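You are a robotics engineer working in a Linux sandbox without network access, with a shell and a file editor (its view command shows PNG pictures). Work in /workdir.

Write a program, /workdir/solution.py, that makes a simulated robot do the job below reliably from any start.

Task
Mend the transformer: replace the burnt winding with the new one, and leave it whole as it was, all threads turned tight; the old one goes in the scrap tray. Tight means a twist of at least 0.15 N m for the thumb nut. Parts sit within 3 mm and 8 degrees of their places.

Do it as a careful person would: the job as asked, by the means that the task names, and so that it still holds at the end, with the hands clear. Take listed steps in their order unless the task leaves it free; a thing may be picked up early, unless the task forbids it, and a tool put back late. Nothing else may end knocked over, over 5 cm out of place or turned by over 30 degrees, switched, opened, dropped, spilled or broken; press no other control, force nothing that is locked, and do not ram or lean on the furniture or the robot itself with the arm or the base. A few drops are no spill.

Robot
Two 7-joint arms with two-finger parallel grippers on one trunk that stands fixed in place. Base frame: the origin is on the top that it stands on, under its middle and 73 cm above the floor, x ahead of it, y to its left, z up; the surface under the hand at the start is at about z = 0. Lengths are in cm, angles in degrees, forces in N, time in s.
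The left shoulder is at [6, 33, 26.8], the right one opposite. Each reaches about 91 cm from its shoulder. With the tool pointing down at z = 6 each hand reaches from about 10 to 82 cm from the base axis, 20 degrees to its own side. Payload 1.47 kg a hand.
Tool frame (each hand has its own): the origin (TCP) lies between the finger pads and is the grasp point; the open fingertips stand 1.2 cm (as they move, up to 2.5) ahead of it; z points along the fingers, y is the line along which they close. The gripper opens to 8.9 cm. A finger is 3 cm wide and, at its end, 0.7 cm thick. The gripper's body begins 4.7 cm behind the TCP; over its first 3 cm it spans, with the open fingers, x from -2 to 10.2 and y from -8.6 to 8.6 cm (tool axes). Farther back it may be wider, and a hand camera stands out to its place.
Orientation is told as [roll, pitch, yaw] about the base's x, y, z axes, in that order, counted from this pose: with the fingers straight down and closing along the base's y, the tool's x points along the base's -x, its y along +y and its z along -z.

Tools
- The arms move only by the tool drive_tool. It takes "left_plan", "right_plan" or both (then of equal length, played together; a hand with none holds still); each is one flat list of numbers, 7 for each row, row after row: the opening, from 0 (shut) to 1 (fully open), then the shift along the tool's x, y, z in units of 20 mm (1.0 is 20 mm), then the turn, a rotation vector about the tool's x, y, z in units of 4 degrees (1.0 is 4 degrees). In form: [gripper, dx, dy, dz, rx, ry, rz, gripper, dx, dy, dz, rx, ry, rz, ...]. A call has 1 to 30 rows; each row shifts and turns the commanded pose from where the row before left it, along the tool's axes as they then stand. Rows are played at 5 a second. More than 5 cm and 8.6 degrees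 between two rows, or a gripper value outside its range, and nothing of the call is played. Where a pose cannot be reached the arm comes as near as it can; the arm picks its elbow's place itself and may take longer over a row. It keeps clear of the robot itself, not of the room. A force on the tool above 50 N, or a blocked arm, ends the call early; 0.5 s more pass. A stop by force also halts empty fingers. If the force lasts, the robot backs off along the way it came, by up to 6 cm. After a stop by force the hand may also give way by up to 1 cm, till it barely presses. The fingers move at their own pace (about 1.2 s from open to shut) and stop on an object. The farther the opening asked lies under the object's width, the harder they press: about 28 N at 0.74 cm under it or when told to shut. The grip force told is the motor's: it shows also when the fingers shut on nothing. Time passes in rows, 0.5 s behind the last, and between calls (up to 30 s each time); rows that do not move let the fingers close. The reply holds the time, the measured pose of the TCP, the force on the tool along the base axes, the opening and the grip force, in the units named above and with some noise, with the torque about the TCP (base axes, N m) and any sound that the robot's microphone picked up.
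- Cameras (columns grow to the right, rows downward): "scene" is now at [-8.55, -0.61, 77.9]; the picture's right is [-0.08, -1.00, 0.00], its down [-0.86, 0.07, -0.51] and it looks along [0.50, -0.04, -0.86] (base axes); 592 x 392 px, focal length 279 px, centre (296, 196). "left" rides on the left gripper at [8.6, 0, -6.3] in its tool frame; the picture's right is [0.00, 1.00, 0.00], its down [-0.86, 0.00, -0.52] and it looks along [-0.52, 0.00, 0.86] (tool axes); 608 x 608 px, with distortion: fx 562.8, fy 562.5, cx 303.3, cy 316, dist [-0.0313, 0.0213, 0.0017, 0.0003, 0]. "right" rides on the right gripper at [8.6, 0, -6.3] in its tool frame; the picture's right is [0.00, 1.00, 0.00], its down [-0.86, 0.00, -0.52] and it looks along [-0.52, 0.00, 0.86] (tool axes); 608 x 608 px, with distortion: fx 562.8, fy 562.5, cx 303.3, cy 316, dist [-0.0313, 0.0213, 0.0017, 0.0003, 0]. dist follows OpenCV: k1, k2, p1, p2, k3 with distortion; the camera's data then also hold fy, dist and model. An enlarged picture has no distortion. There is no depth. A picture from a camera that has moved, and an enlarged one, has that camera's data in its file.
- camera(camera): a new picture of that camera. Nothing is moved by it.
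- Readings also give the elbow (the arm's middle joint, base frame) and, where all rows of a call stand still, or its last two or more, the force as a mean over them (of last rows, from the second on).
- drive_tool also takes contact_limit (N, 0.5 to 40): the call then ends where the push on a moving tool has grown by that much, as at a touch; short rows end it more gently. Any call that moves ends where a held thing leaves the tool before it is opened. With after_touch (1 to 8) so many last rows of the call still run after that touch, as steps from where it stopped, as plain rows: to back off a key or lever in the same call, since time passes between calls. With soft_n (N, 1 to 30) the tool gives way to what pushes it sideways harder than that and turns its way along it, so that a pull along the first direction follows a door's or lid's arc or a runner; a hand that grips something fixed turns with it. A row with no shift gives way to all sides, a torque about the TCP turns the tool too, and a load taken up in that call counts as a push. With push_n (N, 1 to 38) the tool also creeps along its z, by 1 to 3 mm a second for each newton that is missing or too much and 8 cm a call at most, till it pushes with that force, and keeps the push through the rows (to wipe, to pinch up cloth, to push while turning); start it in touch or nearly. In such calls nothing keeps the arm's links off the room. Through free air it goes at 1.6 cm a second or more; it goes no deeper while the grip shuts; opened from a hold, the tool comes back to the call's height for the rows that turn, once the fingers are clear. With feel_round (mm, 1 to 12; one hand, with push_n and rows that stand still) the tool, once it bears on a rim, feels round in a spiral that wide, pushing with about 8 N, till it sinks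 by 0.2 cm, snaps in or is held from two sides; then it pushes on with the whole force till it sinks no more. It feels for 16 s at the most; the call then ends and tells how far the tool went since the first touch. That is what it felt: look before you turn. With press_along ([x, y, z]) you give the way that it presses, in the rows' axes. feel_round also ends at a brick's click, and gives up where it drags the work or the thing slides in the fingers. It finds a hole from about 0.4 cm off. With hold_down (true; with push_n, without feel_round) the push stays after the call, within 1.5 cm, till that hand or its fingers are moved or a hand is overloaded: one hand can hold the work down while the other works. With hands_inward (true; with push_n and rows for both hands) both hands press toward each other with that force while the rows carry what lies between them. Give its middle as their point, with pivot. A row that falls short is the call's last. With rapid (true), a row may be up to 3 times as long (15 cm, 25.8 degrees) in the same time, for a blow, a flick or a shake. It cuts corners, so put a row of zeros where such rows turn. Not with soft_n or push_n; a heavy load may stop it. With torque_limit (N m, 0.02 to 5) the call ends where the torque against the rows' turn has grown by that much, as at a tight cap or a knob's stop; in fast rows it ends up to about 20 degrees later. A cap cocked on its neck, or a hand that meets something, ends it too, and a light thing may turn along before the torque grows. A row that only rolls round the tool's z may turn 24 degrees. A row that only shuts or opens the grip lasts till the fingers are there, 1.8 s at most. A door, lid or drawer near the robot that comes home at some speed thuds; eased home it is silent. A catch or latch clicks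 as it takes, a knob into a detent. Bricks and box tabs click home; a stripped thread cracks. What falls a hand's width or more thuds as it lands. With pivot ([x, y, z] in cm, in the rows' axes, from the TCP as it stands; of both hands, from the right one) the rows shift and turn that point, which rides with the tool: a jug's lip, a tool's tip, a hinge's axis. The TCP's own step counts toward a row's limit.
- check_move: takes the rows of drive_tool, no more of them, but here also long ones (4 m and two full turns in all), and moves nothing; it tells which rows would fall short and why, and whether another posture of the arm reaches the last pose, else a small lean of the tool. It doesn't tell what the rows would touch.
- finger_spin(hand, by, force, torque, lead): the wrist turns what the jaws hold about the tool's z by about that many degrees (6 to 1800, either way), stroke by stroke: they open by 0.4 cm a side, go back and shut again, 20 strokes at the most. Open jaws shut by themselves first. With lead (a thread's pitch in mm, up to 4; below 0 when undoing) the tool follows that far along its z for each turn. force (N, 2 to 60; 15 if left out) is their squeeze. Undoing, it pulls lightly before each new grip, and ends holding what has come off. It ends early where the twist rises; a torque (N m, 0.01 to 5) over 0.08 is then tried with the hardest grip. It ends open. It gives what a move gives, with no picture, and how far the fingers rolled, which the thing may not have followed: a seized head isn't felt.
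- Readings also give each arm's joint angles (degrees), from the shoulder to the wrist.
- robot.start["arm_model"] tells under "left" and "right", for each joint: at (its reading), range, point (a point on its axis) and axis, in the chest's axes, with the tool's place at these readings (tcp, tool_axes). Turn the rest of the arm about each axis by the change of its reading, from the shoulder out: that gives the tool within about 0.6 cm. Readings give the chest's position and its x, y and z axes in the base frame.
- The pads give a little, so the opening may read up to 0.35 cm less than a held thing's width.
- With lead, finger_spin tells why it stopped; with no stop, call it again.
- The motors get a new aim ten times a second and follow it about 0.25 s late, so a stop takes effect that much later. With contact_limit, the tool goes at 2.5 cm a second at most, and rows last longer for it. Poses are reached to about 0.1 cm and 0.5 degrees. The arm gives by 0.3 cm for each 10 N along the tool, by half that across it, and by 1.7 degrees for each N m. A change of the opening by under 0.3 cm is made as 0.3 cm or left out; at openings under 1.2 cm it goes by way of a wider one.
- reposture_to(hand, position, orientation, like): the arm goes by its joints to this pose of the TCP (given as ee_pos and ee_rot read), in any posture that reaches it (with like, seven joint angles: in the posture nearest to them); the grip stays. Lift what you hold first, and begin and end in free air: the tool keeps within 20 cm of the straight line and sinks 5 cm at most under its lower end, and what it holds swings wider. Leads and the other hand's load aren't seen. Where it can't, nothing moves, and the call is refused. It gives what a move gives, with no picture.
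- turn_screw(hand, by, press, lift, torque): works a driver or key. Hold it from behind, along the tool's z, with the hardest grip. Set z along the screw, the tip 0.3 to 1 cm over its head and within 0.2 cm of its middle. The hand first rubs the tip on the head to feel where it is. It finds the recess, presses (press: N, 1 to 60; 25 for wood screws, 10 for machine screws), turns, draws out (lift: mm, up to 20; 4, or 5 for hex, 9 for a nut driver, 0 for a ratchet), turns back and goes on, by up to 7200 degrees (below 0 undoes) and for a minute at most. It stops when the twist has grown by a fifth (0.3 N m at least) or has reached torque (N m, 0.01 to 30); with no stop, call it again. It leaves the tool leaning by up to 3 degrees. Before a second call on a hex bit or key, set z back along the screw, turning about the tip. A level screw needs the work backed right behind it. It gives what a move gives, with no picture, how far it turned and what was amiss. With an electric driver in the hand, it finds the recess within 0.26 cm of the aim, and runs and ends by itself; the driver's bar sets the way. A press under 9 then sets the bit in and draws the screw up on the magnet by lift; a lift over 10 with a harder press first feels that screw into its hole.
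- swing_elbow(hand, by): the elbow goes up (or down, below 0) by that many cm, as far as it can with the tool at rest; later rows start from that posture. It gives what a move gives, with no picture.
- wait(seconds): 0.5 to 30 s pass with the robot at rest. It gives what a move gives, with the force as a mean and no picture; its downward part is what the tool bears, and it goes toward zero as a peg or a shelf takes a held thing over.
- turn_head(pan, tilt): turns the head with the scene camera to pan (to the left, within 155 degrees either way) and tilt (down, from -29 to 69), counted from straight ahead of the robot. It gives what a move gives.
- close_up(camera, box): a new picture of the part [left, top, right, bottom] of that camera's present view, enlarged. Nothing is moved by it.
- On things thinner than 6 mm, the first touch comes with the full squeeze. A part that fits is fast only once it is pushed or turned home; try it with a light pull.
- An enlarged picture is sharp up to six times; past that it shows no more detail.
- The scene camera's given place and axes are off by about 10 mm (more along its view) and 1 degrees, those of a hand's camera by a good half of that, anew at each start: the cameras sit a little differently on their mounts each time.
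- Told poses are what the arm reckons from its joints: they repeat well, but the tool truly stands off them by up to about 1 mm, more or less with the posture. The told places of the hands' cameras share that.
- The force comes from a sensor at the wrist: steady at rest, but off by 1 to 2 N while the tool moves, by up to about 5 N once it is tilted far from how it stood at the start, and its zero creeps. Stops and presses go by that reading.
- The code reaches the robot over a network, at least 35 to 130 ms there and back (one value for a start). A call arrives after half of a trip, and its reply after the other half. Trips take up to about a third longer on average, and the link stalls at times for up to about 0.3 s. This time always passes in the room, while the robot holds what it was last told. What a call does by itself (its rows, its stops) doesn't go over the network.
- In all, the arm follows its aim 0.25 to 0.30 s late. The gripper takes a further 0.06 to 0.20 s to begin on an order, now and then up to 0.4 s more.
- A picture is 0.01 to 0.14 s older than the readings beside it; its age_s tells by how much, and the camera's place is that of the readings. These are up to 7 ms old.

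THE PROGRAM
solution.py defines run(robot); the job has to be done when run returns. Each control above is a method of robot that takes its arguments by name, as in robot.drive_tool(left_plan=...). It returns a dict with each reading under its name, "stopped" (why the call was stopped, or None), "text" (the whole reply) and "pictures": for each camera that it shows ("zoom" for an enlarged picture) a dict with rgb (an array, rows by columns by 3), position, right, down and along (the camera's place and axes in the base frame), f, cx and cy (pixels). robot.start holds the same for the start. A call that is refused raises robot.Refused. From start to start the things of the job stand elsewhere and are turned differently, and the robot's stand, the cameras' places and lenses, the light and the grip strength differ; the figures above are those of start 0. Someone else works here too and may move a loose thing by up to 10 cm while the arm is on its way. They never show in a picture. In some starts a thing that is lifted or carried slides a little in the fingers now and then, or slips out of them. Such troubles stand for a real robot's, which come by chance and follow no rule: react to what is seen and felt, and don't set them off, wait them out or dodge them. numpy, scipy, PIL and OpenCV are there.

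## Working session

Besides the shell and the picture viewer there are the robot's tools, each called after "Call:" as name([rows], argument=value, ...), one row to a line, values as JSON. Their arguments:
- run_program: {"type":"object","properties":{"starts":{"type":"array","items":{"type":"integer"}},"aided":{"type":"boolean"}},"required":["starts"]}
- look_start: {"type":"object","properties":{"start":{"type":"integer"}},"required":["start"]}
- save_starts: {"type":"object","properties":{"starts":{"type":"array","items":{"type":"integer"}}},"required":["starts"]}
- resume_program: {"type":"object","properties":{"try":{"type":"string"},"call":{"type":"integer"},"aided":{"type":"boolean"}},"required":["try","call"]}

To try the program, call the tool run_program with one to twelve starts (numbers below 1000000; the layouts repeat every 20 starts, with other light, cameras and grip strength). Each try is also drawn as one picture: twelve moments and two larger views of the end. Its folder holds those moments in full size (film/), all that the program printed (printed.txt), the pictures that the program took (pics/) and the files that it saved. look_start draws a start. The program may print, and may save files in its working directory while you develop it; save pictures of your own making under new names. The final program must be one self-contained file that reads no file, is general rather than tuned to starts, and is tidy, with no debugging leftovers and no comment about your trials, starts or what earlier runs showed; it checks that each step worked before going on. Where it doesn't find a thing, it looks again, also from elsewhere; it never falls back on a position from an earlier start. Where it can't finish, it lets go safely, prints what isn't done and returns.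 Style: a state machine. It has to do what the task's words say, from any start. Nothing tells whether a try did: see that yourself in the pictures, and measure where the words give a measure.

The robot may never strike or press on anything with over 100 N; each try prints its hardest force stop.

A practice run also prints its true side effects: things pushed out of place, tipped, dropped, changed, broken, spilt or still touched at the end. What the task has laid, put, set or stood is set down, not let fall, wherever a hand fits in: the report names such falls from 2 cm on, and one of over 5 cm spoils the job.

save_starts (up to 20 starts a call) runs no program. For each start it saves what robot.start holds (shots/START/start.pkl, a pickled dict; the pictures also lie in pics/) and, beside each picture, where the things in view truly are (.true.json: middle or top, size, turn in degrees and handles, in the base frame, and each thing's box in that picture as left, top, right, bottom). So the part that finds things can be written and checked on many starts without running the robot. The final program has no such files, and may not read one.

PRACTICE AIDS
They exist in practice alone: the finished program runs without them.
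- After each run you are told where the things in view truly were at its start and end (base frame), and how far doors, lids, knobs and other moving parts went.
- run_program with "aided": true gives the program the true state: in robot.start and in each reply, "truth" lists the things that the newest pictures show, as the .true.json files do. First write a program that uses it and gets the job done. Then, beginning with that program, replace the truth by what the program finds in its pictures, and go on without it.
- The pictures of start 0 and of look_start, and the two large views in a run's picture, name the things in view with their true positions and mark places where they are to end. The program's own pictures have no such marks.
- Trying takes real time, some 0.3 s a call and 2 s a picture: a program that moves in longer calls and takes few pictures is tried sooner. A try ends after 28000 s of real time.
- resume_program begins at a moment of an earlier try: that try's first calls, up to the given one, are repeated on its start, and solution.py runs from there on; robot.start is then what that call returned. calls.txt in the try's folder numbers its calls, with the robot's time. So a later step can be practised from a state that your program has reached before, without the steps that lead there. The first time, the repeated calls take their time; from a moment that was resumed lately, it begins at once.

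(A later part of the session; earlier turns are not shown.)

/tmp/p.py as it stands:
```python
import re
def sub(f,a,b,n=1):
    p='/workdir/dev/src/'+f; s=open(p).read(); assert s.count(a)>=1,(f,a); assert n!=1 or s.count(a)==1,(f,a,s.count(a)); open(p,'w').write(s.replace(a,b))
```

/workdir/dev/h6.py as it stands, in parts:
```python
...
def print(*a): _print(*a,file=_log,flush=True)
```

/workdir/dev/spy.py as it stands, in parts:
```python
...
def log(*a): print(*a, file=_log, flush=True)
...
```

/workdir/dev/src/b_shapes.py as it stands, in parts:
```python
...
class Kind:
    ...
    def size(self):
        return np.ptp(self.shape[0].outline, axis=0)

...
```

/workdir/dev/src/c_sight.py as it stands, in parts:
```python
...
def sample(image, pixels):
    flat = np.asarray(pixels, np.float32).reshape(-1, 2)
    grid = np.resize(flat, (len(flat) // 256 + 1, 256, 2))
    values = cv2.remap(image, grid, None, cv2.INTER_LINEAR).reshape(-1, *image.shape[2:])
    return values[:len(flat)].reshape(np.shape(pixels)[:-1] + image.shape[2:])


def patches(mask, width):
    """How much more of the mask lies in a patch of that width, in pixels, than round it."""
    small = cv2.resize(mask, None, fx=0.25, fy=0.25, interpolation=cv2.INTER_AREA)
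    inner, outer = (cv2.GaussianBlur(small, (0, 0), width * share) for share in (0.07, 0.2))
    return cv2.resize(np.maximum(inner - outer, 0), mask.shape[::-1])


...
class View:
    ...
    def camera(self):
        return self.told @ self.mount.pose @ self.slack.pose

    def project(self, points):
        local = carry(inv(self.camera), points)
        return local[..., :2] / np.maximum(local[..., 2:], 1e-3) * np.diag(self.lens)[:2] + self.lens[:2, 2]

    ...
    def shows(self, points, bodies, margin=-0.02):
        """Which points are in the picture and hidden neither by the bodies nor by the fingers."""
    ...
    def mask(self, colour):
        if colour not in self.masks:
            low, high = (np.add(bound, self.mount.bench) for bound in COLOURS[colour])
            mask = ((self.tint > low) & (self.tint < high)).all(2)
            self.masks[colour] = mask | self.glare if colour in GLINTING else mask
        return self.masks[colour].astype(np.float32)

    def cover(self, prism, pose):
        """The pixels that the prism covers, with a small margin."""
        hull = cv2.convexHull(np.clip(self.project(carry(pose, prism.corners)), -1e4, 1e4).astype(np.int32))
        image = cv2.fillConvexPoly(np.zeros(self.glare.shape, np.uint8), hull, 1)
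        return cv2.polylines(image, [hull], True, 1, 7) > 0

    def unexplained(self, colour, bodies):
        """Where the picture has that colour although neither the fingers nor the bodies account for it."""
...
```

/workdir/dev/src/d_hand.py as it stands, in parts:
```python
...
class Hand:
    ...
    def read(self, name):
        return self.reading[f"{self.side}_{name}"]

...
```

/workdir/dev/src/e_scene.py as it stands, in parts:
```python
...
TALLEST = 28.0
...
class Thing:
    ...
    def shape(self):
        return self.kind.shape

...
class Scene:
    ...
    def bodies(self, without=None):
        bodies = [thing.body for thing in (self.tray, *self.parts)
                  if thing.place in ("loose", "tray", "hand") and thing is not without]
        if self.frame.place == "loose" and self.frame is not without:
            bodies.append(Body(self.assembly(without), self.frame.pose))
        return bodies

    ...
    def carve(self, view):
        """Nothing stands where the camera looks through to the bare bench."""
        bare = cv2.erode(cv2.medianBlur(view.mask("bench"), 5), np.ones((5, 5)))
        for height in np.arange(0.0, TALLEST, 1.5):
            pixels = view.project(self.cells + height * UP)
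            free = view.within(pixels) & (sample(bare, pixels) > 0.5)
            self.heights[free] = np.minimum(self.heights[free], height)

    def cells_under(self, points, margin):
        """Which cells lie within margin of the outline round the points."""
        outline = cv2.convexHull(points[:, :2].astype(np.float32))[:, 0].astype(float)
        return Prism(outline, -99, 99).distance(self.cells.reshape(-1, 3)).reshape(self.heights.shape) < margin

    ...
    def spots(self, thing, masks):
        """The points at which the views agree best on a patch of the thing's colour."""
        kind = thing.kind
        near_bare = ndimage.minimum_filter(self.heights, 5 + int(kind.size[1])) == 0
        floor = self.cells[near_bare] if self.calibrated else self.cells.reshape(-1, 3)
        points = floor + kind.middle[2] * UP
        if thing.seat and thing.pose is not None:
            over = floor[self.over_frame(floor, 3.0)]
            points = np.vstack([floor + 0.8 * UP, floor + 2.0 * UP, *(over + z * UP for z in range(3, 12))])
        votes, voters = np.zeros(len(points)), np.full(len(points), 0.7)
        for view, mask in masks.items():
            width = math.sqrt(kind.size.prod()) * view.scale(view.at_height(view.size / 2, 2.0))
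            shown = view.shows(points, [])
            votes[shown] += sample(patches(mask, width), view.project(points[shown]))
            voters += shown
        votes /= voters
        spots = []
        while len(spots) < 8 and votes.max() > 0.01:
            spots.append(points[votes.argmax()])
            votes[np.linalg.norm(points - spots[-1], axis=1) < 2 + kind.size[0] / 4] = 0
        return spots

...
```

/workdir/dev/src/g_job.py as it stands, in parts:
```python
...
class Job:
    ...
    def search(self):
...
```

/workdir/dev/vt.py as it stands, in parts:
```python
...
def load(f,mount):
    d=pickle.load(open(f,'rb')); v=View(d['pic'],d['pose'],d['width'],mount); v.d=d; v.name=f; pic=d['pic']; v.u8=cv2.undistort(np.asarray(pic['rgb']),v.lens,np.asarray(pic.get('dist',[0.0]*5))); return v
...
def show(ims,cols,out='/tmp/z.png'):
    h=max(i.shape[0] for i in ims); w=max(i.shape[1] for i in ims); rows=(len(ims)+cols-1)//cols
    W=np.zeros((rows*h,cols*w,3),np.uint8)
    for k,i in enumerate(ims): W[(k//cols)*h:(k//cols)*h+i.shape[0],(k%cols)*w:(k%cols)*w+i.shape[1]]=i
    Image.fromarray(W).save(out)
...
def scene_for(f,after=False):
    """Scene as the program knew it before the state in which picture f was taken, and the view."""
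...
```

```bash
cd /workdir; ls runs | tail -10; ls runs/032_start43 | head -150 | tr '\n' ' '; echo; grep -n -E '^==|^!!|@@|# cand' runs/032_start43/log.txt | tail -50 | cut -c1-260
```

```text
029_start57
030_start46
031_start46
032_start43
032_start60
032_start66
032_start68
032_start71
032_start74
032_start77
calls.txt film film.png log.txt pics printed.txt s0000_stow.pkl s0007_survey.pkl s0022_calibrate.pkl s0034_search.pkl s0046_search.pkl s0058_unscrew.pkl s0132_set_down.pkl s0139_unscrew.pkl s0213_set_down.pkl s0220_pick.pkl s0228_set_down.pkl s0235_pick.pkl s0243_set_down.pkl s0250_pick.pkl s0258_set_down.pkl s0265_pick.pkl s0273_set_down.pkl s0278_recover.pkl s0280_search.pkl s0292_pick.pkl s0300_set_down.pkl s0307_pick.pkl s0310_recover.pkl s0311_search.pkl s0323_pick.pkl s0330_insert.pkl s0338_recover.pkl s0340_search.pkl s0352_pick.pkl s0359_insert.pkl s0364_recover.pkl s0366_search.pkl s0390_pick.pkl s0401_insert.pkl s0412_pick.pkl s0419_insert.pkl s0424_recover.pkl s0426_search.pkl s0438_pick.pkl s0445_insert.pkl s0450_recover.pkl s0452_search.pkl s0551_recover.pkl s0567_search.pkl s0675_recover.pkl s0691_search.pkl s0830_recover.pkl s0846_search.pkl s0957_recover.pkl s0973_search.pkl s1117_recover.pkl s1133_search.pkl s1279_recover.pkl s1295_search.pkl s1386_recover.pkl s1402_search.pkl s1524_recover.pkl s1540_finish.pkl s1540_give_up.pkl solution.py v001_survey.pkl v002_survey.pkl v003_survey.pkl v004_survey.pkl v005_survey.pkl v006_calibrate.pkl v007_calibrate.pkl v008_calibrate.pkl v009_calibrate.pkl v010_search.pkl v011_search.pkl v012_search.pkl v013_search.pkl v014_search.pkl v015_search.pkl v016_search.pkl v017_search.pkl v018_unscrew.pkl v019_set_down.pkl v020_unscrew.pkl v021_set_down.pkl v022_pick.pkl v023_set_down.pkl v024_pick.pkl v025_set_down.pkl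 v026_pick.pkl v027_set_down.pkl v028_pick.pkl v029_search.pkl v030_search.pkl v031_search.pkl v032_search.pkl v033_pick.pkl v034_set_down.pkl v035_pick.pkl v036_search.pkl v037_search.pkl v038_search.pkl v039_search.pkl v040_pick.pkl v041_insert.pkl v042_search.pkl v043_search.pkl v044_search.pkl v045_search.pkl v046_pick.pkl v047_search.pkl v048_search.pkl v049_search.pkl v050_search.pkl v051_search.pkl v052_search.pkl v053_search.pkl v054_search.pkl v055_pick.pkl v056_insert.pkl v057_insert.pkl v058_insert.pkl v059_pick.pkl v060_search.pkl v061_search.pkl v062_search.pkl v063_search.pkl v064_pick.pkl v065_search.pkl v066_search.pkl v067_search.pkl v068_search.pkl v069_search.pkl v070_search.pkl v071_search.pkl v072_search.pkl v073_search.pkl v074_search.pkl v075_search.pkl v076_search.pkl v077_search.pkl v078_search.pkl v079_search.pkl v080_search.pkl v081_search.pkl v082_search.pkl v083_search.pkl v084_search.pkl 
1316:   # candidates clamp bar 128.6s [0.73, 0.5, 0.5, 0.5, 0.5, 0.49] ['clamp bar mid=[44.73,10.77,0.90] yaw=76.1 lean=27.8 TRUE [20.2, 11.8, 1.0] yaw=-87.0 tilt=90 err=[24.53,-1.03,-0.10]']
1326:   # candidates clamp bar 4.2s [0.78, 0.73, 0.28, 0.26, 0.26, 0.21] ['clamp bar mid=[46.09,14.53,0.51] yaw=85.4 lean=0.0 TRUE [20.2, 11.8, 1.0] yaw=-87.0 tilt=90 err=[25.89,2.73,-0.49]']
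1340:   # candidates clamp bar 90.0s [0.57, 0.56, 0.45, 0.42, 0.42, 0.41] ['clamp bar mid=[4.08,36.19,1.00] yaw=160.8 lean=90.0 TRUE [20.2, 11.8, 1.0] yaw=-87.0 tilt=90 err=[-16.12,24.39,-0.00]']
1350:   # candidates clamp bar 57.7s [0.47, 0.45, 0.45, 0.45, 0.44, 0.44] ['clamp bar mid=[47.68,7.70,5.50] yaw=79.4 lean=81.6 TRUE [20.2, 11.8, 1.0] yaw=-87.0 tilt=90 err=[27.48,-4.10,4.50]']
1351:!! setback the clamp bar is not to be seen
1352:== recover clamp bar call=1117 real=4196
1369:== search clamp bar call=1133 real=4215
1383:   # candidates clamp bar 77.5s [0.66, 0.66, 0.66, 0.62, 0.58, 0.57] ['clamp bar mid=[49.14,5.74,5.26] yaw=91.7 lean=55.3 TRUE [20.2, 11.8, 1.0] yaw=-87.0 tilt=90 err=[28.94,-6.06,4.26]']
1397:   # candidates clamp bar 94.9s [0.52, 0.5, 0.5, 0.45, 0.43, 0.42] ['clamp bar mid=[44.16,8.49,0.89] yaw=75.4 lean=28.9 TRUE [20.2, 11.8, 1.0] yaw=-87.0 tilt=90 err=[23.96,-3.31,-0.11]']
1411:   # candidates clamp bar 87.0s [0.52, 0.5, 0.49, 0.47, 0.45, 0.45] ['clamp bar mid=[55.66,43.42,1.01] yaw=67.4 lean=90.0 TRUE [20.2, 11.8, 1.0] yaw=-87.0 tilt=90 err=[35.46,31.62,0.01]']
1427:   # candidates clamp bar 67.3s [0.64, 0.63, 0.52, 0.52, 0.52, 0.5] ['clamp bar mid=[36.31,-58.36,0.99] yaw=94.2 lean=90.0 TRUE [20.2, 11.8, 1.0] yaw=-87.0 tilt=90 err=[16.11,-70.16,-0.01]']
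1440:   # candidates clamp bar 78.2s [0.71, 0.66, 0.64, 0.64, 0.64, 0.64] ['clamp bar mid=[59.67,-51.77,4.34] yaw=7.7 lean=85.4 TRUE [20.2, 11.8, 1.0] yaw=-87.0 tilt=90 err=[39.47,-63.57,3.34]']
1453:   # candidates clamp bar 156.7s [0.5, 0.49, 0.49, 0.49, 0.49, 0.49] ['clamp bar mid=[60.72,-52.26,1.18] yaw=1.4 lean=80.1 TRUE [20.2, 11.8, 1.0] yaw=-87.0 tilt=90 err=[40.52,-64.06,0.18]']
1466:   # candidates clamp bar 116.5s [0.47, 0.47, 0.46, 0.45, 0.44, 0.43] ['clamp bar mid=[54.54,-64.78,1.92] yaw=86.1 lean=88.2 TRUE [20.2, 11.8, 1.0] yaw=-87.0 tilt=90 err=[34.34,-76.58,0.92]']
1480:   # candidates clamp bar 81.4s [0.58, 0.57, 0.56, 0.56, 0.54, 0.53] ['clamp bar mid=[44.74,8.12,2.06] yaw=69.9 lean=35.3 TRUE [20.2, 11.8, 1.0] yaw=-87.0 tilt=90 err=[24.54,-3.68,1.06]']
1494:   # candidates clamp bar 73.7s [0.53, 0.5, 0.49, 0.48, 0.45, 0.45] ['clamp bar mid=[4.61,35.84,1.00] yaw=162.1 lean=90.0 TRUE [20.2, 11.8, 1.0] yaw=-87.0 tilt=90 err=[-15.59,24.04,0.00]']
1504:   # candidates clamp bar 60.4s [0.39, 0.38, 0.38, 0.38, 0.37, 0.37] []
1514:   # candidates clamp bar 38.0s [0.54, 0.46, 0.46, 0.45, 0.43, 0.39] ['clamp bar mid=[2.08,35.45,1.00] yaw=172.2 lean=90.0 TRUE [20.2, 11.8, 1.0] yaw=-87.0 tilt=90 err=[-18.12,23.65,0.00]']
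1519:   # candidates clamp bar 0.0s [0.0] []
1533:   # candidates clamp bar 67.1s [0.49, 0.48, 0.47, 0.47, 0.45, 0.44] ['clamp bar mid=[4.67,34.05,1.00] yaw=170.8 lean=89.9 TRUE [20.2, 11.8, 1.0] yaw=-87.0 tilt=90 err=[-15.53,22.25,-0.00]']
1534:!! setback the clamp bar is not to be seen
1535:== recover clamp bar call=1279 real=5399
1552:== search clamp bar call=1295 real=5416
1566:   # candidates clamp bar 74.4s [0.61, 0.54, 0.54, 0.53, 0.53, 0.53] ['clamp bar mid=[43.62,8.68,1.49] yaw=75.7 lean=83.7 TRUE [20.2, 11.8, 1.0] yaw=-87.0 tilt=90 err=[23.42,-3.12,0.49]']
1580:   # candidates clamp bar 45.1s [0.53, 0.52, 0.5, 0.49, 0.45, 0.44] ['clamp bar mid=[44.04,8.49,0.96] yaw=75.6 lean=43.1 TRUE [20.2, 11.8, 1.0] yaw=-87.0 tilt=90 err=[23.84,-3.31,-0.04]']
1596:   # candidates clamp bar 52.6s [0.59, 0.58, 0.57, 0.57, 0.55, 0.55] ['clamp bar mid=[43.71,8.44,1.31] yaw=75.6 lean=31.0 TRUE [20.2, 11.8, 1.0] yaw=-87.0 tilt=90 err=[23.51,-3.36,0.31]']
1606:   # candidates clamp bar 3.6s [0.77, 0.3, 0.27, 0.25, 0.23, 0.22] ['clamp bar mid=[46.18,14.52,0.51] yaw=84.8 lean=0.0 TRUE [20.2, 11.8, 1.0] yaw=-87.0 tilt=90 err=[25.98,2.72,-0.49]']
1620:   # candidates clamp bar 73.5s [0.57, 0.56, 0.42, 0.42, 0.41, 0.41] ['clamp bar mid=[4.24,36.19,1.00] yaw=159.5 lean=90.0 TRUE [20.2, 11.8, 1.0] yaw=-87.0 tilt=90 err=[-15.96,24.39,-0.00]']
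1625:   # candidates clamp bar 0.0s [0.0] []
1635:   # candidates clamp bar 46.9s [0.46, 0.46, 0.45, 0.44, 0.44, 0.43] []
1645:   # candidates clamp bar 40.0s [0.66, 0.65, 0.65, 0.65, 0.64, 0.64] ['clamp bar mid=[47.93,6.60,1.02] yaw=32.0 lean=89.8 TRUE [20.2, 11.8, 1.0] yaw=-87.0 tilt=90 err=[27.73,-5.20,0.02]']
1655:   # candidates clamp bar 58.7s [0.59, 0.56, 0.49, 0.49, 0.49, 0.49] ['clamp bar mid=[4.36,34.01,1.00] yaw=169.2 lean=90.1 TRUE [20.2, 11.8, 1.0] yaw=-87.0 tilt=90 err=[-15.84,22.21,-0.00]']
1656:!! setback the clamp bar is not to be seen
1657:== recover clamp bar call=1386 real=5920
1674:== search clamp bar call=1402 real=5938
1688:   # candidates clamp bar 75.2s [0.66, 0.65, 0.64, 0.62, 0.6, 0.59] ['clamp bar mid=[48.95,5.85,5.58] yaw=92.3 lean=55.3 TRUE [20.2, 11.8, 1.0] yaw=-87.0 tilt=90 err=[28.75,-5.95,4.58]']
1702:   # candidates clamp bar 102.8s [0.5, 0.5, 0.46, 0.45, 0.44, 0.41] []
1716:   # candidates clamp bar 81.9s [0.56, 0.55, 0.51, 0.51, 0.51, 0.5] ['clamp bar mid=[61.95,48.15,0.99] yaw=73.5 lean=90.2 TRUE [20.2, 11.8, 1.0] yaw=-87.0 tilt=90 err=[41.75,36.35,-0.01]']
1732:   # candidates clamp bar 58.0s [0.57, 0.54, 0.54, 0.53, 0.51, 0.51] ['clamp bar mid=[47.81,2.68,4.20] yaw=172.6 lean=78.5 TRUE [20.2, 11.8, 1.0] yaw=-87.0 tilt=90 err=[27.61,-9.12,3.20]']
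1737:   # candidates clamp bar 0.0s [0.0] []
1750:   # candidates clamp bar 43.2s [0.47, 0.39, 0.39, 0.39, 0.37, 0.37] ['clamp bar mid=[4.46,-38.48,1.00] yaw=119.8 lean=89.9 TRUE [20.2, 11.8, 1.0] yaw=-87.0 tilt=90 err=[-15.74,-50.28,0.00]']
1760:   # candidates clamp bar 7.7s [0.79, 0.79, 0.79, 0.79, 0.79, 0.79] ['clamp bar mid=[20.00,11.75,1.00] yaw=92.8 lean=90.0 TRUE [20.2, 11.8, 1.0] yaw=-87.0 tilt=90 err=[-0.20,-0.05,0.00]']
1774:   # candidates clamp bar 54.2s [0.67, 0.62, 0.62, 0.62, 0.62, 0.62] ['clamp bar mid=[44.27,8.49,0.70] yaw=74.5 lean=5.7 TRUE [20.2, 11.8, 1.0] yaw=-87.0 tilt=90 err=[24.07,-3.31,-0.30]']
1784:   # candidates clamp bar 43.8s [0.71, 0.53, 0.46, 0.45, 0.44, 0.43] []
1794:   # candidates clamp bar 62.7s [0.61, 0.6, 0.57, 0.57, 0.54, 0.53] ['clamp bar mid=[44.30,8.24,2.37] yaw=70.5 lean=59.2 TRUE [20.2, 11.8, 1.0] yaw=-87.0 tilt=90 err=[24.10,-3.56,1.37]']
1808:   # candidates clamp bar 96.1s [0.49, 0.47, 0.45, 0.44, 0.43, 0.43] ['clamp bar mid=[44.11,8.51,0.96] yaw=75.6 lean=34.7 TRUE [20.2, 11.8, 1.0] yaw=-87.0 tilt=90 err=[23.91,-3.29,-0.04]']
1813:!! setback the clamp bar is not to be seen
1814:== recover clamp bar call=1524 real=6718
1831:== give_up clamp bar call=1540 real=6730
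1832:== finish clamp bar call=1540 real=6730
```

```bash
cd /workdir; grep -n -E '^==|^!!|@@|# cand|camera' runs/032_start60/log.txt | sed -n '25,110p' | cut -c1-260
```

```text
65:55 camera v016_search
68:58 camera v017_search
70:   # candidates new winding 1.4s [0.9, 0.9, 0.34, 0.33] ['new winding mid=[15.53,-15.86,1.70] yaw=161.3 lean=0.0 TRUE [15.6, -15.8, 1.7] yaw=-136.0 tilt=0 err=[-0.07,-0.06,0.00]']
71:== unscrew second thumb nut call=58 real=103
95:80 camera v018_unscrew
148:== set_down second thumb nut call=130 real=163
151:@@ drop ('second thumb nut', False)
156:!! setback the second thumb nut slipped out
157:== recover second thumb nut call=135 real=166
160:== search second thumb nut call=137 real=167
163:140 camera v019_search
167:144 camera v020_search
170:147 camera v021_search
172:   # candidates second thumb nut 1.3s [0.85, 0.85, 0.85, 0.6, 0.6, 0.6] ['second thumb nut mid=[14.95,19.04,0.70] yaw=84.7 lean=0.0 TRUE [15.1, 19.1, 0.7] yaw=-72.0 tilt=0 err=[-0.15,-0.06,0.00]']
173:== unscrew first thumb nut call=147 real=177
197:169 camera v022_unscrew
251:== set_down first thumb nut call=220 real=238
255:223 camera v023_set_down
262:== pick clamp bar call=227 real=244
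266:230 camera v024_pick
274:== set_down clamp bar call=235 real=250
277:@@ drop ('clamp bar', False)
282:!! setback the clamp bar slipped out
283:== recover clamp bar call=240 real=254
286:== search clamp bar call=242 real=255
289:245 camera v025_search
292:248 camera v026_search
295:251 camera v027_search
298:254 camera v028_search
299:   # candidates clamp bar 128.3s [0.51, 0.49, 0.49, 0.48, 0.48, 0.47] ['clamp bar mid=[4.24,-26.80,1.18] yaw=167.0 lean=87.1 TRUE [41.4, -27.3, 1.0] yaw=-85.0 tilt=90 err=[-37.16,0.50,0.18]']
303:258 camera v029_search
306:261 camera v030_search
309:264 camera v031_search
312:267 camera v032_search
315:270 camera v033_search
316:   # candidates clamp bar 49.4s [0.56, 0.56, 0.52, 0.52, 0.52, 0.52] ['clamp bar mid=[-2.86,-31.49,3.42] yaw=28.0 lean=85.9 TRUE [41.4, -27.3, 1.0] yaw=-85.0 tilt=90 err=[-44.26,-4.19,2.42]']
319:273 camera v034_search
322:276 camera v035_search
325:279 camera v036_search
328:282 camera v037_search
329:   # candidates clamp bar 93.1s [0.4, 0.39, 0.38, 0.38, 0.37, 0.37] []
332:285 camera v038_search
335:288 camera v039_search
338:291 camera v040_search
340:   # candidates clamp bar 33.8s [0.46, 0.42, 0.39, 0.39, 0.38, 0.38] ['clamp bar mid=[45.80,-74.55,0.49] yaw=161.6 lean=0.1 TRUE [41.4, -27.3, 1.0] yaw=-85.0 tilt=90 err=[4.40,-47.25,-0.51]']
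345:   # candidates clamp bar 0.0s [0.0] []
350:301 camera v041_search
353:304 camera v042_search
354:   # candidates clamp bar 26.0s [0.64, 0.6, 0.57, 0.57, 0.52, 0.51] ['clamp bar mid=[11.73,-51.15,1.00] yaw=2.8 lean=90.0 TRUE [41.4, -27.3, 1.0] yaw=-85.0 tilt=90 err=[-29.67,-23.85,0.00]']
357:307 camera v043_search
360:310 camera v044_search
363:313 camera v045_search
365:   # candidates clamp bar 42.3s [0.4, 0.37, 0.37, 0.36, 0.36, 0.36] []
370:319 camera v046_search
373:322 camera v047_search
374:   # candidates clamp bar 41.2s [0.57, 0.56, 0.55, 0.55, 0.55, 0.54] ['clamp bar mid=[39.03,-64.25,1.52] yaw=89.9 lean=89.0 TRUE [41.4, -27.3, 1.0] yaw=-85.0 tilt=90 err=[-2.37,-36.95,0.52]']
379:   # candidates clamp bar 0.0s [0.0] []
392:== pick clamp bar call=338 real=871
396:!! setback no way to the place for the clamp bar
397:== recover clamp bar call=341 real=875
404:348 camera v048_recover
407:351 camera v049_recover
410:354 camera v050_recover
413:357 camera v051_recover
414:== pick clamp bar call=357 real=885
418:!! setback no way to the place for the clamp bar
419:== recover clamp bar call=360 real=889
426:367 camera v052_recover
429:370 camera v053_recover
432:373 camera v054_recover
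435:376 camera v055_recover
436:== pick clamp bar call=376 real=898
440:!! setback no way to the place for the clamp bar
441:== recover clamp bar call=379 real=902
448:386 camera v056_recover
451:389 camera v057_recover
454:392 camera v058_recover
457:395 camera v059_recover
458:== pick clamp bar call=395 real=911
462:!! setback no way to the place for the clamp bar
463:== recover clamp bar call=398 real=915
470:405 camera v060_recover
473:408 camera v061_recover
476:411 camera v062_recover
479:414 camera v063_recover
480:== pick clamp bar call=414 real=924
```

```bash
cd /workdir; cat > /tmp/a.py <<'E'
exec(open('/workdir/dev/vt.py').read())
ims=[];ms=[]
for f in sys.argv[1:]:
    S,v=scene_for(f)
    ims.append(cv2.resize(v.u8,None,fx=0.66,fy=0.66,interpolation=cv2.INTER_AREA))
    m=v.unexplained('silver',S.bodies())
    ms.append(cv2.resize(np.dstack([m,m,v.mask('bench')*0.5])*255,None,fx=0.66,fy=0.66,interpolation=cv2.INTER_AREA).astype(np.uint8))
show(ims+ms,len(ims))
E
python3 /tmp/a.py runs/032_start60/v02[5-8]_search.pkl; cp /tmp/z.png /tmp/z1.png; python3 /tmp/a.py runs/032_start43/v06[5-8]_search.pkl; grep -n -E '^==|^!!|@@|# cand|camera' runs/032_start43/log.txt | grep -A22 'call=445' | cut -c1-250
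```

```text
582:== insert clamp bar call=445 real=448
585:@@ drop ('clamp bar', True)
590:!! setback the clamp bar slipped out
591:== recover clamp bar call=450 real=452
594:== search clamp bar call=452 real=453
597:455 camera v065_search
600:458 camera v066_search
603:461 camera v067_search
606:464 camera v068_search
608:   # candidates clamp bar 77.3s [0.67, 0.66, 0.64, 0.62, 0.57, 0.57] ['clamp bar mid=[47.33,7.39,8.15] yaw=91.8 lean=49.2 TRUE [20.2, 11.8, 1.0] yaw=-87.0 tilt=90 err=[27.13,-4.41,7.15]']
611:467 camera v069_search
614:470 camera v070_search
617:473 camera v071_search
620:476 camera v072_search
622:   # candidates clamp bar 3.3s [0.76, 0.74, 0.5, 0.3, 0.3, 0.29] ['clamp bar mid=[10.70,30.73,0.51] yaw=51.0 lean=0.0 TRUE [20.2, 11.8, 1.0] yaw=-87.0 tilt=90 err=[-9.50,18.93,-0.49]']
627:   # candidates clamp bar 0.0s [0.0] []
630:483 camera v073_search
633:486 camera v074_search
636:489 camera v075_search
639:492 camera v076_search
642:495 camera v077_search
643:   # candidates clamp bar 74.2s [0.57, 0.57, 0.53, 0.53, 0.53, 0.52] ['clamp bar mid=[47.96,0.53,2.98] yaw=160.6 lean=25.2 TRUE [20.2, 11.8, 1.0] yaw=-87.0 tilt=90 err=[27.76,-11.27,1.98]']
646:498 camera v078_search
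```

View /tmp/z1.png

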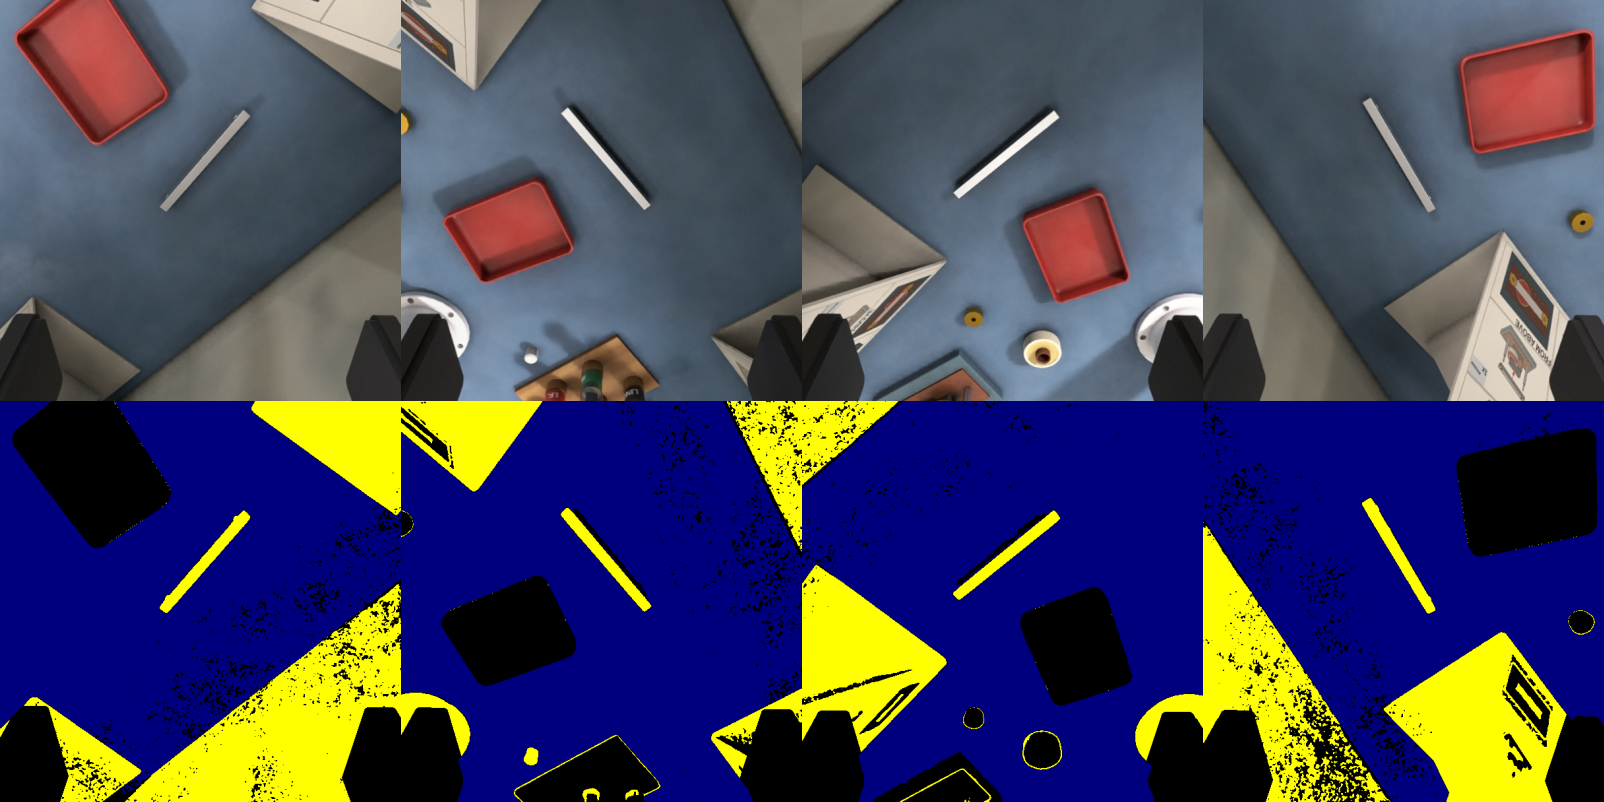

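View /tmp/z.png

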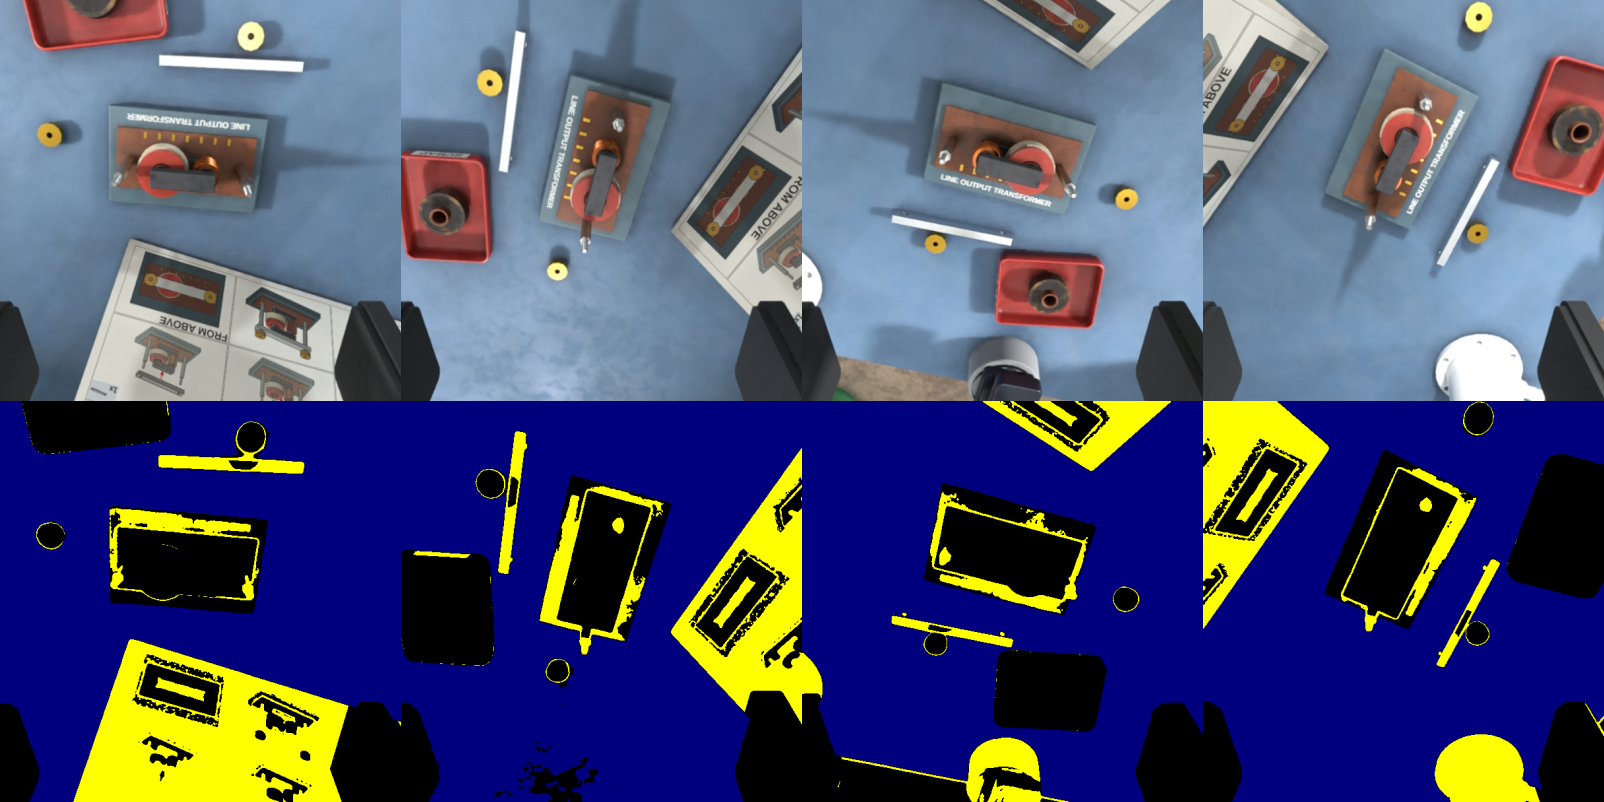

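```bash
cd /workdir; cat > dev/t12.py <<'E'
# dev: rank of the true spot, over all recorded searches
exec(open('/workdir/dev/vt.py').read())
import re
TRUE={'transformer':'transformer frame','scrap tray':'scrap tray','burnt winding':'burnt winding','new winding':'new winding','collar':'red insulating collar','upper core':'upper ferrite core','clamp bar':'clamp bar','first thumb nut':'thumb nut','second thumb nut':'thumb nut'}
def cases(dirs,first=3):
    for d in dirs:
        name=None; batch=[]; k=0
        for l in open(d+'/log.txt'):
            m=re.match(r'== (\w+) (.*) call=',l)
            if m: name=m[2] if m[1]=='search' else None; batch=[]; k=0
            m=re.match(r'\d+ camera (\w+)',l)
            if m and name: batch.append(f'{d}/{m[1]}.pkl')
            if '# candidates' in l and name:
                if batch and k<first: yield name,batch; k+=1
                batch=[]
def setup(name,batch):
    S,v=scene_for(batch[0]); views=[v]+[load(f,S.mount) for f in batch[1:]]
    for v in views: S.carve(v)
    thing=[t for t in (S.frame,S.tray,*S.parts) if t.name==name][0]
    T=[t for v in views for t in (v.d['truth'] or []) if t['name']==TRUE[name]]
    others=[t.middle for t in S.parts if t is not thing and t.kind is thing.kind and t.place!='lost']
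    T=[t for t in T if all(np.linalg.norm(o[:2]-t['centre'][:2])>1.2 for o in others)]
    seen=sum(v.shows(np.array([T[0]['centre']],float),[])[0] for v in views) if T else 0
    return S,views,thing,(T[0] if T else None),seen
if __name__=='__main__':
    for name,batch in cases(sys.argv[2:]):
        if sys.argv[1]!='all' and not re.search(sys.argv[1],name): continue
        S,views,thing,T,seen=setup(name,batch)
        if not T or seen<2: continue
        masks={v:v.unexplained(thing.shape[0].colour,S.bodies(thing)) for v in views}
        t0=time.time(); spots=S.spots(thing,masks)
        d=[np.linalg.norm(s[:2]-T['centre'][:2]) for s in spots]
        ok=[i for i,x in enumerate(d) if x<0.25*thing.kind.size.max()+1.2]
        print(batch[0][5:-11],name,T['centre'],T['tilt'],'views',seen,'/',len(views),'RANK',ok[0] if ok else None,'of',len(spots),'d %.1f'%(d[ok[0]] if ok else min(d,default=99)),'%.1fs'%(time.time()-t0),flush=True)
E
ls -d runs/02[5-9]* runs/03*; python3 dev/t12.py all runs/028_* runs/032_* > /tmp/rank0.txt; wc -l /tmp/rank0.txt; grep -v 'RANK 0' /tmp/rank0.txt
```

```text
runs/025_start0
runs/025_start1
runs/025_start13
runs/025_start14
runs/025_start16
runs/025_start18
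runs/025_start2
runs/025_start23
runs/025_start3
runs/025_start4
runs/025_start5
runs/025_start7
runs/026_start0
runs/026_start1
runs/026_start14
runs/026_start16
runs/027_start14
runs/027_start16
runs/027_start2
runs/027_start3
runs/027_start4
runs/027_start5
runs/028_start14
runs/028_start16
runs/028_start18
runs/028_start19
runs/028_start4
runs/028_start7
runs/029_start46
runs/029_start48
runs/029_start49
runs/029_start50
runs/029_start51
runs/029_start52
runs/029_start55
runs/029_start57
runs/030_start46
runs/031_start46
runs/032_start43
runs/032_start60
runs/032_start66
runs/032_start68
runs/032_start71
runs/032_start74
runs/032_start77
132 /tmp/rank0.txt
028_start14/v023 clamp bar [31.0, -2.9, 0.5] 0 views 4 / 4 RANK 3 of 8 d 4.1 0.1s
028_start16/v033 burnt winding [30.7, -9.2, 5.1] 0 views 4 / 4 RANK None of 8 d 23.7 0.1s
028_start18/v037 burnt winding [25.8, 10.8, 5.1] 0 views 4 / 4 RANK 6 of 8 d 1.1 0.1s
028_start19/v099 clamp bar [9.1, 13.1, 0.5] 0 views 4 / 4 RANK 2 of 8 d 3.9 0.1s
028_start19/v104 upper core [20.7, 3.0, 6.8] 0 views 4 / 4 RANK None of 8 d 16.8 0.1s
028_start4/v023 clamp bar [41.2, 3.8, 0.5] 180 views 4 / 4 RANK 2 of 8 d 4.2 0.1s
028_start4/v027 clamp bar [41.2, 3.8, 0.5] 180 views 4 / 4 RANK 2 of 8 d 3.8 0.1s
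028_start4/v032 upper core [30.8, 3.0, 6.8] 0 views 4 / 4 RANK 3 of 8 d 2.0 0.1s
028_start4/v044 new winding [30.8, 0.8, 5.1] 0 views 4 / 4 RANK 3 of 8 d 0.3 0.1s
028_start7/v030 clamp bar [27.0, -19.0, 0.5] 0 views 4 / 4 RANK 3 of 8 d 4.0 0.1s
032_start43/v029 burnt winding [30.8, 5.8, 5.1] 0 views 4 / 4 RANK 1 of 8 d 1.1 0.1s
032_start43/v042 new winding [30.8, 5.8, 5.1] 0 views 4 / 4 RANK 1 of 8 d 0.3 0.1s
032_start43/v060 upper core [30.8, 7.9, 6.8] 0 views 4 / 4 RANK 7 of 8 d 1.1 0.1s
032_start43/v065 clamp bar [20.2, 11.8, 1.0] 90 views 4 / 4 RANK None of 8 d 11.4 0.1s
032_start43/v073 clamp bar [20.2, 11.8, 1.0] 90 views 3 / 5 RANK None of 8 d 20.3 0.1s
032_start43/v096 clamp bar [20.2, 11.8, 1.0] 90 views 4 / 4 RANK None of 8 d 11.4 0.1s
032_start43/v104 clamp bar [20.2, 11.8, 1.0] 90 views 3 / 5 RANK None of 8 d 21.1 0.1s
032_start43/v130 clamp bar [20.2, 11.8, 1.0] 90 views 4 / 4 RANK None of 8 d 11.4 0.1s
032_start43/v138 clamp bar [20.2, 11.8, 1.0] 90 views 2 / 5 RANK None of 8 d 20.3 0.1s
032_start43/v174 clamp bar [20.2, 11.8, 1.0] 90 views 4 / 4 RANK None of 8 d 10.5 0.1s
032_start43/v182 clamp bar [20.2, 11.8, 1.0] 90 views 4 / 5 RANK None of 8 d 21.1 0.1s
032_start43/v208 clamp bar [20.2, 11.8, 1.0] 90 views 4 / 4 RANK None of 8 d 11.4 0.1s
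032_start43/v216 clamp bar [20.2, 11.8, 1.0] 90 views 3 / 5 RANK None of 8 d 20.7 0.1s
032_start43/v257 clamp bar [20.2, 11.8, 1.0] 90 views 4 / 4 RANK None of 8 d 10.5 0.1s
032_start43/v307 clamp bar [20.2, 11.8, 1.0] 90 views 4 / 4 RANK None of 8 d 11.4 0.1s
032_start43/v311 clamp bar [20.2, 11.8, 1.0] 90 views 2 / 4 RANK None of 8 d 22.3 0.1s
032_start43/v315 clamp bar [20.2, 11.8, 1.0] 90 views 4 / 5 RANK None of 8 d 21.2 0.1s
032_start43/v340 clamp bar [20.2, 11.8, 1.0] 90 views 4 / 4 RANK None of 8 d 20.3 0.1s
032_start60/v025 clamp bar [41.4, -27.3, 1.0] 90 views 4 / 4 RANK None of 8 d 17.2 0.0s
032_start60/v029 clamp bar [41.4, -27.3, 1.0] 90 views 3 / 5 RANK None of 8 d 30.5 0.1s
032_start74/v052 clamp bar [31.0, -1.1, 0.5] 0 views 4 / 4 RANK 3 of 8 d 3.9 0.0s
032_start74/v057 upper core [20.8, 18.0, 6.8] 0 views 4 / 4 RANK 5 of 8 d 2.0 0.1s
032_start77/v027 clamp bar [9.0, 13.0, 0.5] 0 views 4 / 4 RANK 1 of 8 d 4.0 0.0s
032_start77/v059 clamp bar [20.9, -1.9, 9.1] 0 views 4 / 4 RANK None of 8 d 4.9 0.1s
```

```bash
cd /workdir; cat > /tmp/e.py <<'E'
exec(open('/tmp/p.py').read())
sub('e_scene.py','''    def cells_under(self, points, margin):''','''    def cover(self, points, eye):
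        """How deep the lines of sight to the points run under what may stand in their way."""
        rays = (eye - points) / (eye[2] - points[:, 2:])
        depths = np.zeros(len(points))
        for rise in np.arange(0.0, TALLEST, 2.0):
            x, y, z = (points + rise * rays - self.cells[0, 0]).T
            depths = np.maximum(depths, ndimage.map_coordinates(self.heights, (x, y), order=0) - z)
        return depths

    def cells_under(self, points, margin):''')
sub('e_scene.py','''            votes[shown] += sample(patches(mask, width), view.project(points[shown]))
''','''            votes[shown] += (sample(patches(mask, width), view.project(points[shown]))
                             / (1 + self.cover(points[shown], view.camera[:3, 3]) / 3))
''')
E
python3 /tmp/e.py;  python3 dev/t12.py all runs/028_* runs/032_* > /tmp/rank1.txt; wc -l /tmp/rank1.txt; grep -v 'RANK 0' /tmp/rank1.txt
```

```text
132 /tmp/rank1.txt
028_start14/v010 scrap tray [19.2, -15.8, 1.3] 0 views 4 / 4 RANK 3 of 8 d 3.9 0.0s
028_start14/v023 clamp bar [31.0, -2.9, 0.5] 0 views 4 / 4 RANK 1 of 8 d 4.1 0.1s
028_start16/v014 new winding [37.1, -23.1, 1.7] 0 views 4 / 4 RANK 2 of 8 d 1.3 0.0s
028_start16/v033 burnt winding [30.7, -9.2, 5.1] 0 views 4 / 4 RANK 1 of 8 d 1.1 0.1s
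028_start18/v010 scrap tray [29.0, -20.7, 1.3] 0 views 4 / 4 RANK 4 of 8 d 0.3 0.0s
028_start18/v014 new winding [29.6, -4.3, 1.7] 0 views 4 / 4 RANK 4 of 8 d 0.7 0.0s
028_start19/v104 upper core [20.7, 3.0, 6.8] 0 views 4 / 4 RANK 1 of 8 d 2.0 0.1s
028_start4/v014 new winding [11.7, -2.1, 1.7] 0 views 4 / 4 RANK 1 of 8 d 2.5 0.0s
028_start4/v023 clamp bar [41.2, 3.8, 0.5] 180 views 4 / 4 RANK 1 of 8 d 4.2 0.1s
028_start4/v032 upper core [30.8, 3.0, 6.8] 0 views 4 / 4 RANK 1 of 8 d 2.0 0.1s
028_start7/v010 scrap tray [24.0, -38.7, 1.3] 0 views 4 / 4 RANK 1 of 8 d 1.3 0.0s
028_start7/v014 new winding [-0.7, -15.0, 1.7] 0 views 2 / 2 RANK 2 of 8 d 1.3 0.0s
032_start43/v014 new winding [38.4, -9.3, 1.7] 0 views 4 / 4 RANK 1 of 8 d 2.3 0.0s
032_start43/v060 upper core [30.8, 7.9, 6.8] 0 views 4 / 4 RANK 2 of 8 d 1.1 0.1s
032_start43/v065 clamp bar [20.2, 11.8, 1.0] 90 views 4 / 4 RANK 7 of 8 d 3.8 0.1s
032_start43/v073 clamp bar [20.2, 11.8, 1.0] 90 views 3 / 5 RANK None of 8 d 5.2 0.1s
032_start43/v096 clamp bar [20.2, 11.8, 1.0] 90 views 4 / 4 RANK 6 of 8 d 4.2 0.1s
032_start43/v104 clamp bar [20.2, 11.8, 1.0] 90 views 3 / 5 RANK 7 of 8 d 4.2 0.1s
032_start43/v130 clamp bar [20.2, 11.8, 1.0] 90 views 4 / 4 RANK 6 of 8 d 4.2 0.1s
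032_start43/v138 clamp bar [20.2, 11.8, 1.0] 90 views 2 / 5 RANK None of 8 d 7.0 0.1s
032_start43/v174 clamp bar [20.2, 11.8, 1.0] 90 views 4 / 4 RANK 7 of 8 d 4.2 0.1s
032_start43/v182 clamp bar [20.2, 11.8, 1.0] 90 views 4 / 5 RANK None of 8 d 10.5 0.1s
032_start43/v208 clamp bar [20.2, 11.8, 1.0] 90 views 4 / 4 RANK 5 of 8 d 4.2 0.1s
032_start43/v216 clamp bar [20.2, 11.8, 1.0] 90 views 3 / 5 RANK 7 of 8 d 2.2 0.1s
032_start43/v257 clamp bar [20.2, 11.8, 1.0] 90 views 4 / 4 RANK 4 of 8 d 4.2 0.1s
032_start43/v307 clamp bar [20.2, 11.8, 1.0] 90 views 4 / 4 RANK 6 of 8 d 4.2 0.1s
032_start43/v311 clamp bar [20.2, 11.8, 1.0] 90 views 2 / 4 RANK None of 8 d 11.0 0.1s
032_start43/v315 clamp bar [20.2, 11.8, 1.0] 90 views 4 / 5 RANK None of 8 d 10.5 0.1s
032_start43/v340 clamp bar [20.2, 11.8, 1.0] 90 views 4 / 4 RANK 6 of 8 d 4.2 0.1s
032_start60/v010 scrap tray [26.6, -27.9, 1.3] 0 views 4 / 4 RANK 4 of 8 d 3.4 0.0s
032_start60/v025 clamp bar [41.4, -27.3, 1.0] 90 views 4 / 4 RANK 3 of 8 d 4.7 0.0s
032_start60/v029 clamp bar [41.4, -27.3, 1.0] 90 views 3 / 5 RANK 6 of 8 d 4.7 0.1s
032_start68/v010 scrap tray [33.8, -15.6, 1.3] 0 views 4 / 4 RANK 3 of 8 d 2.6 0.0s
032_start68/v014 new winding [12.9, -1.8, 1.7] 0 views 4 / 4 RANK 1 of 8 d 0.9 0.0s
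032_start71/v014 new winding [28.0, -10.9, 1.7] 0 views 4 / 4 RANK 2 of 8 d 1.5 0.0s
032_start74/v010 scrap tray [19.2, -15.8, 1.3] 0 views 4 / 4 RANK 3 of 8 d 2.2 0.0s
032_start74/v052 clamp bar [31.0, -1.1, 0.5] 0 views 4 / 4 RANK 2 of 8 d 3.9 0.1s
032_start77/v010 scrap tray [25.9, -23.5, 1.3] 0 views 4 / 4 RANK 3 of 8 d 1.2 0.0s
032_start77/v059 clamp bar [20.9, -1.9, 9.1] 0 views 4 / 4 RANK None of 8 d 4.9 0.1s
```

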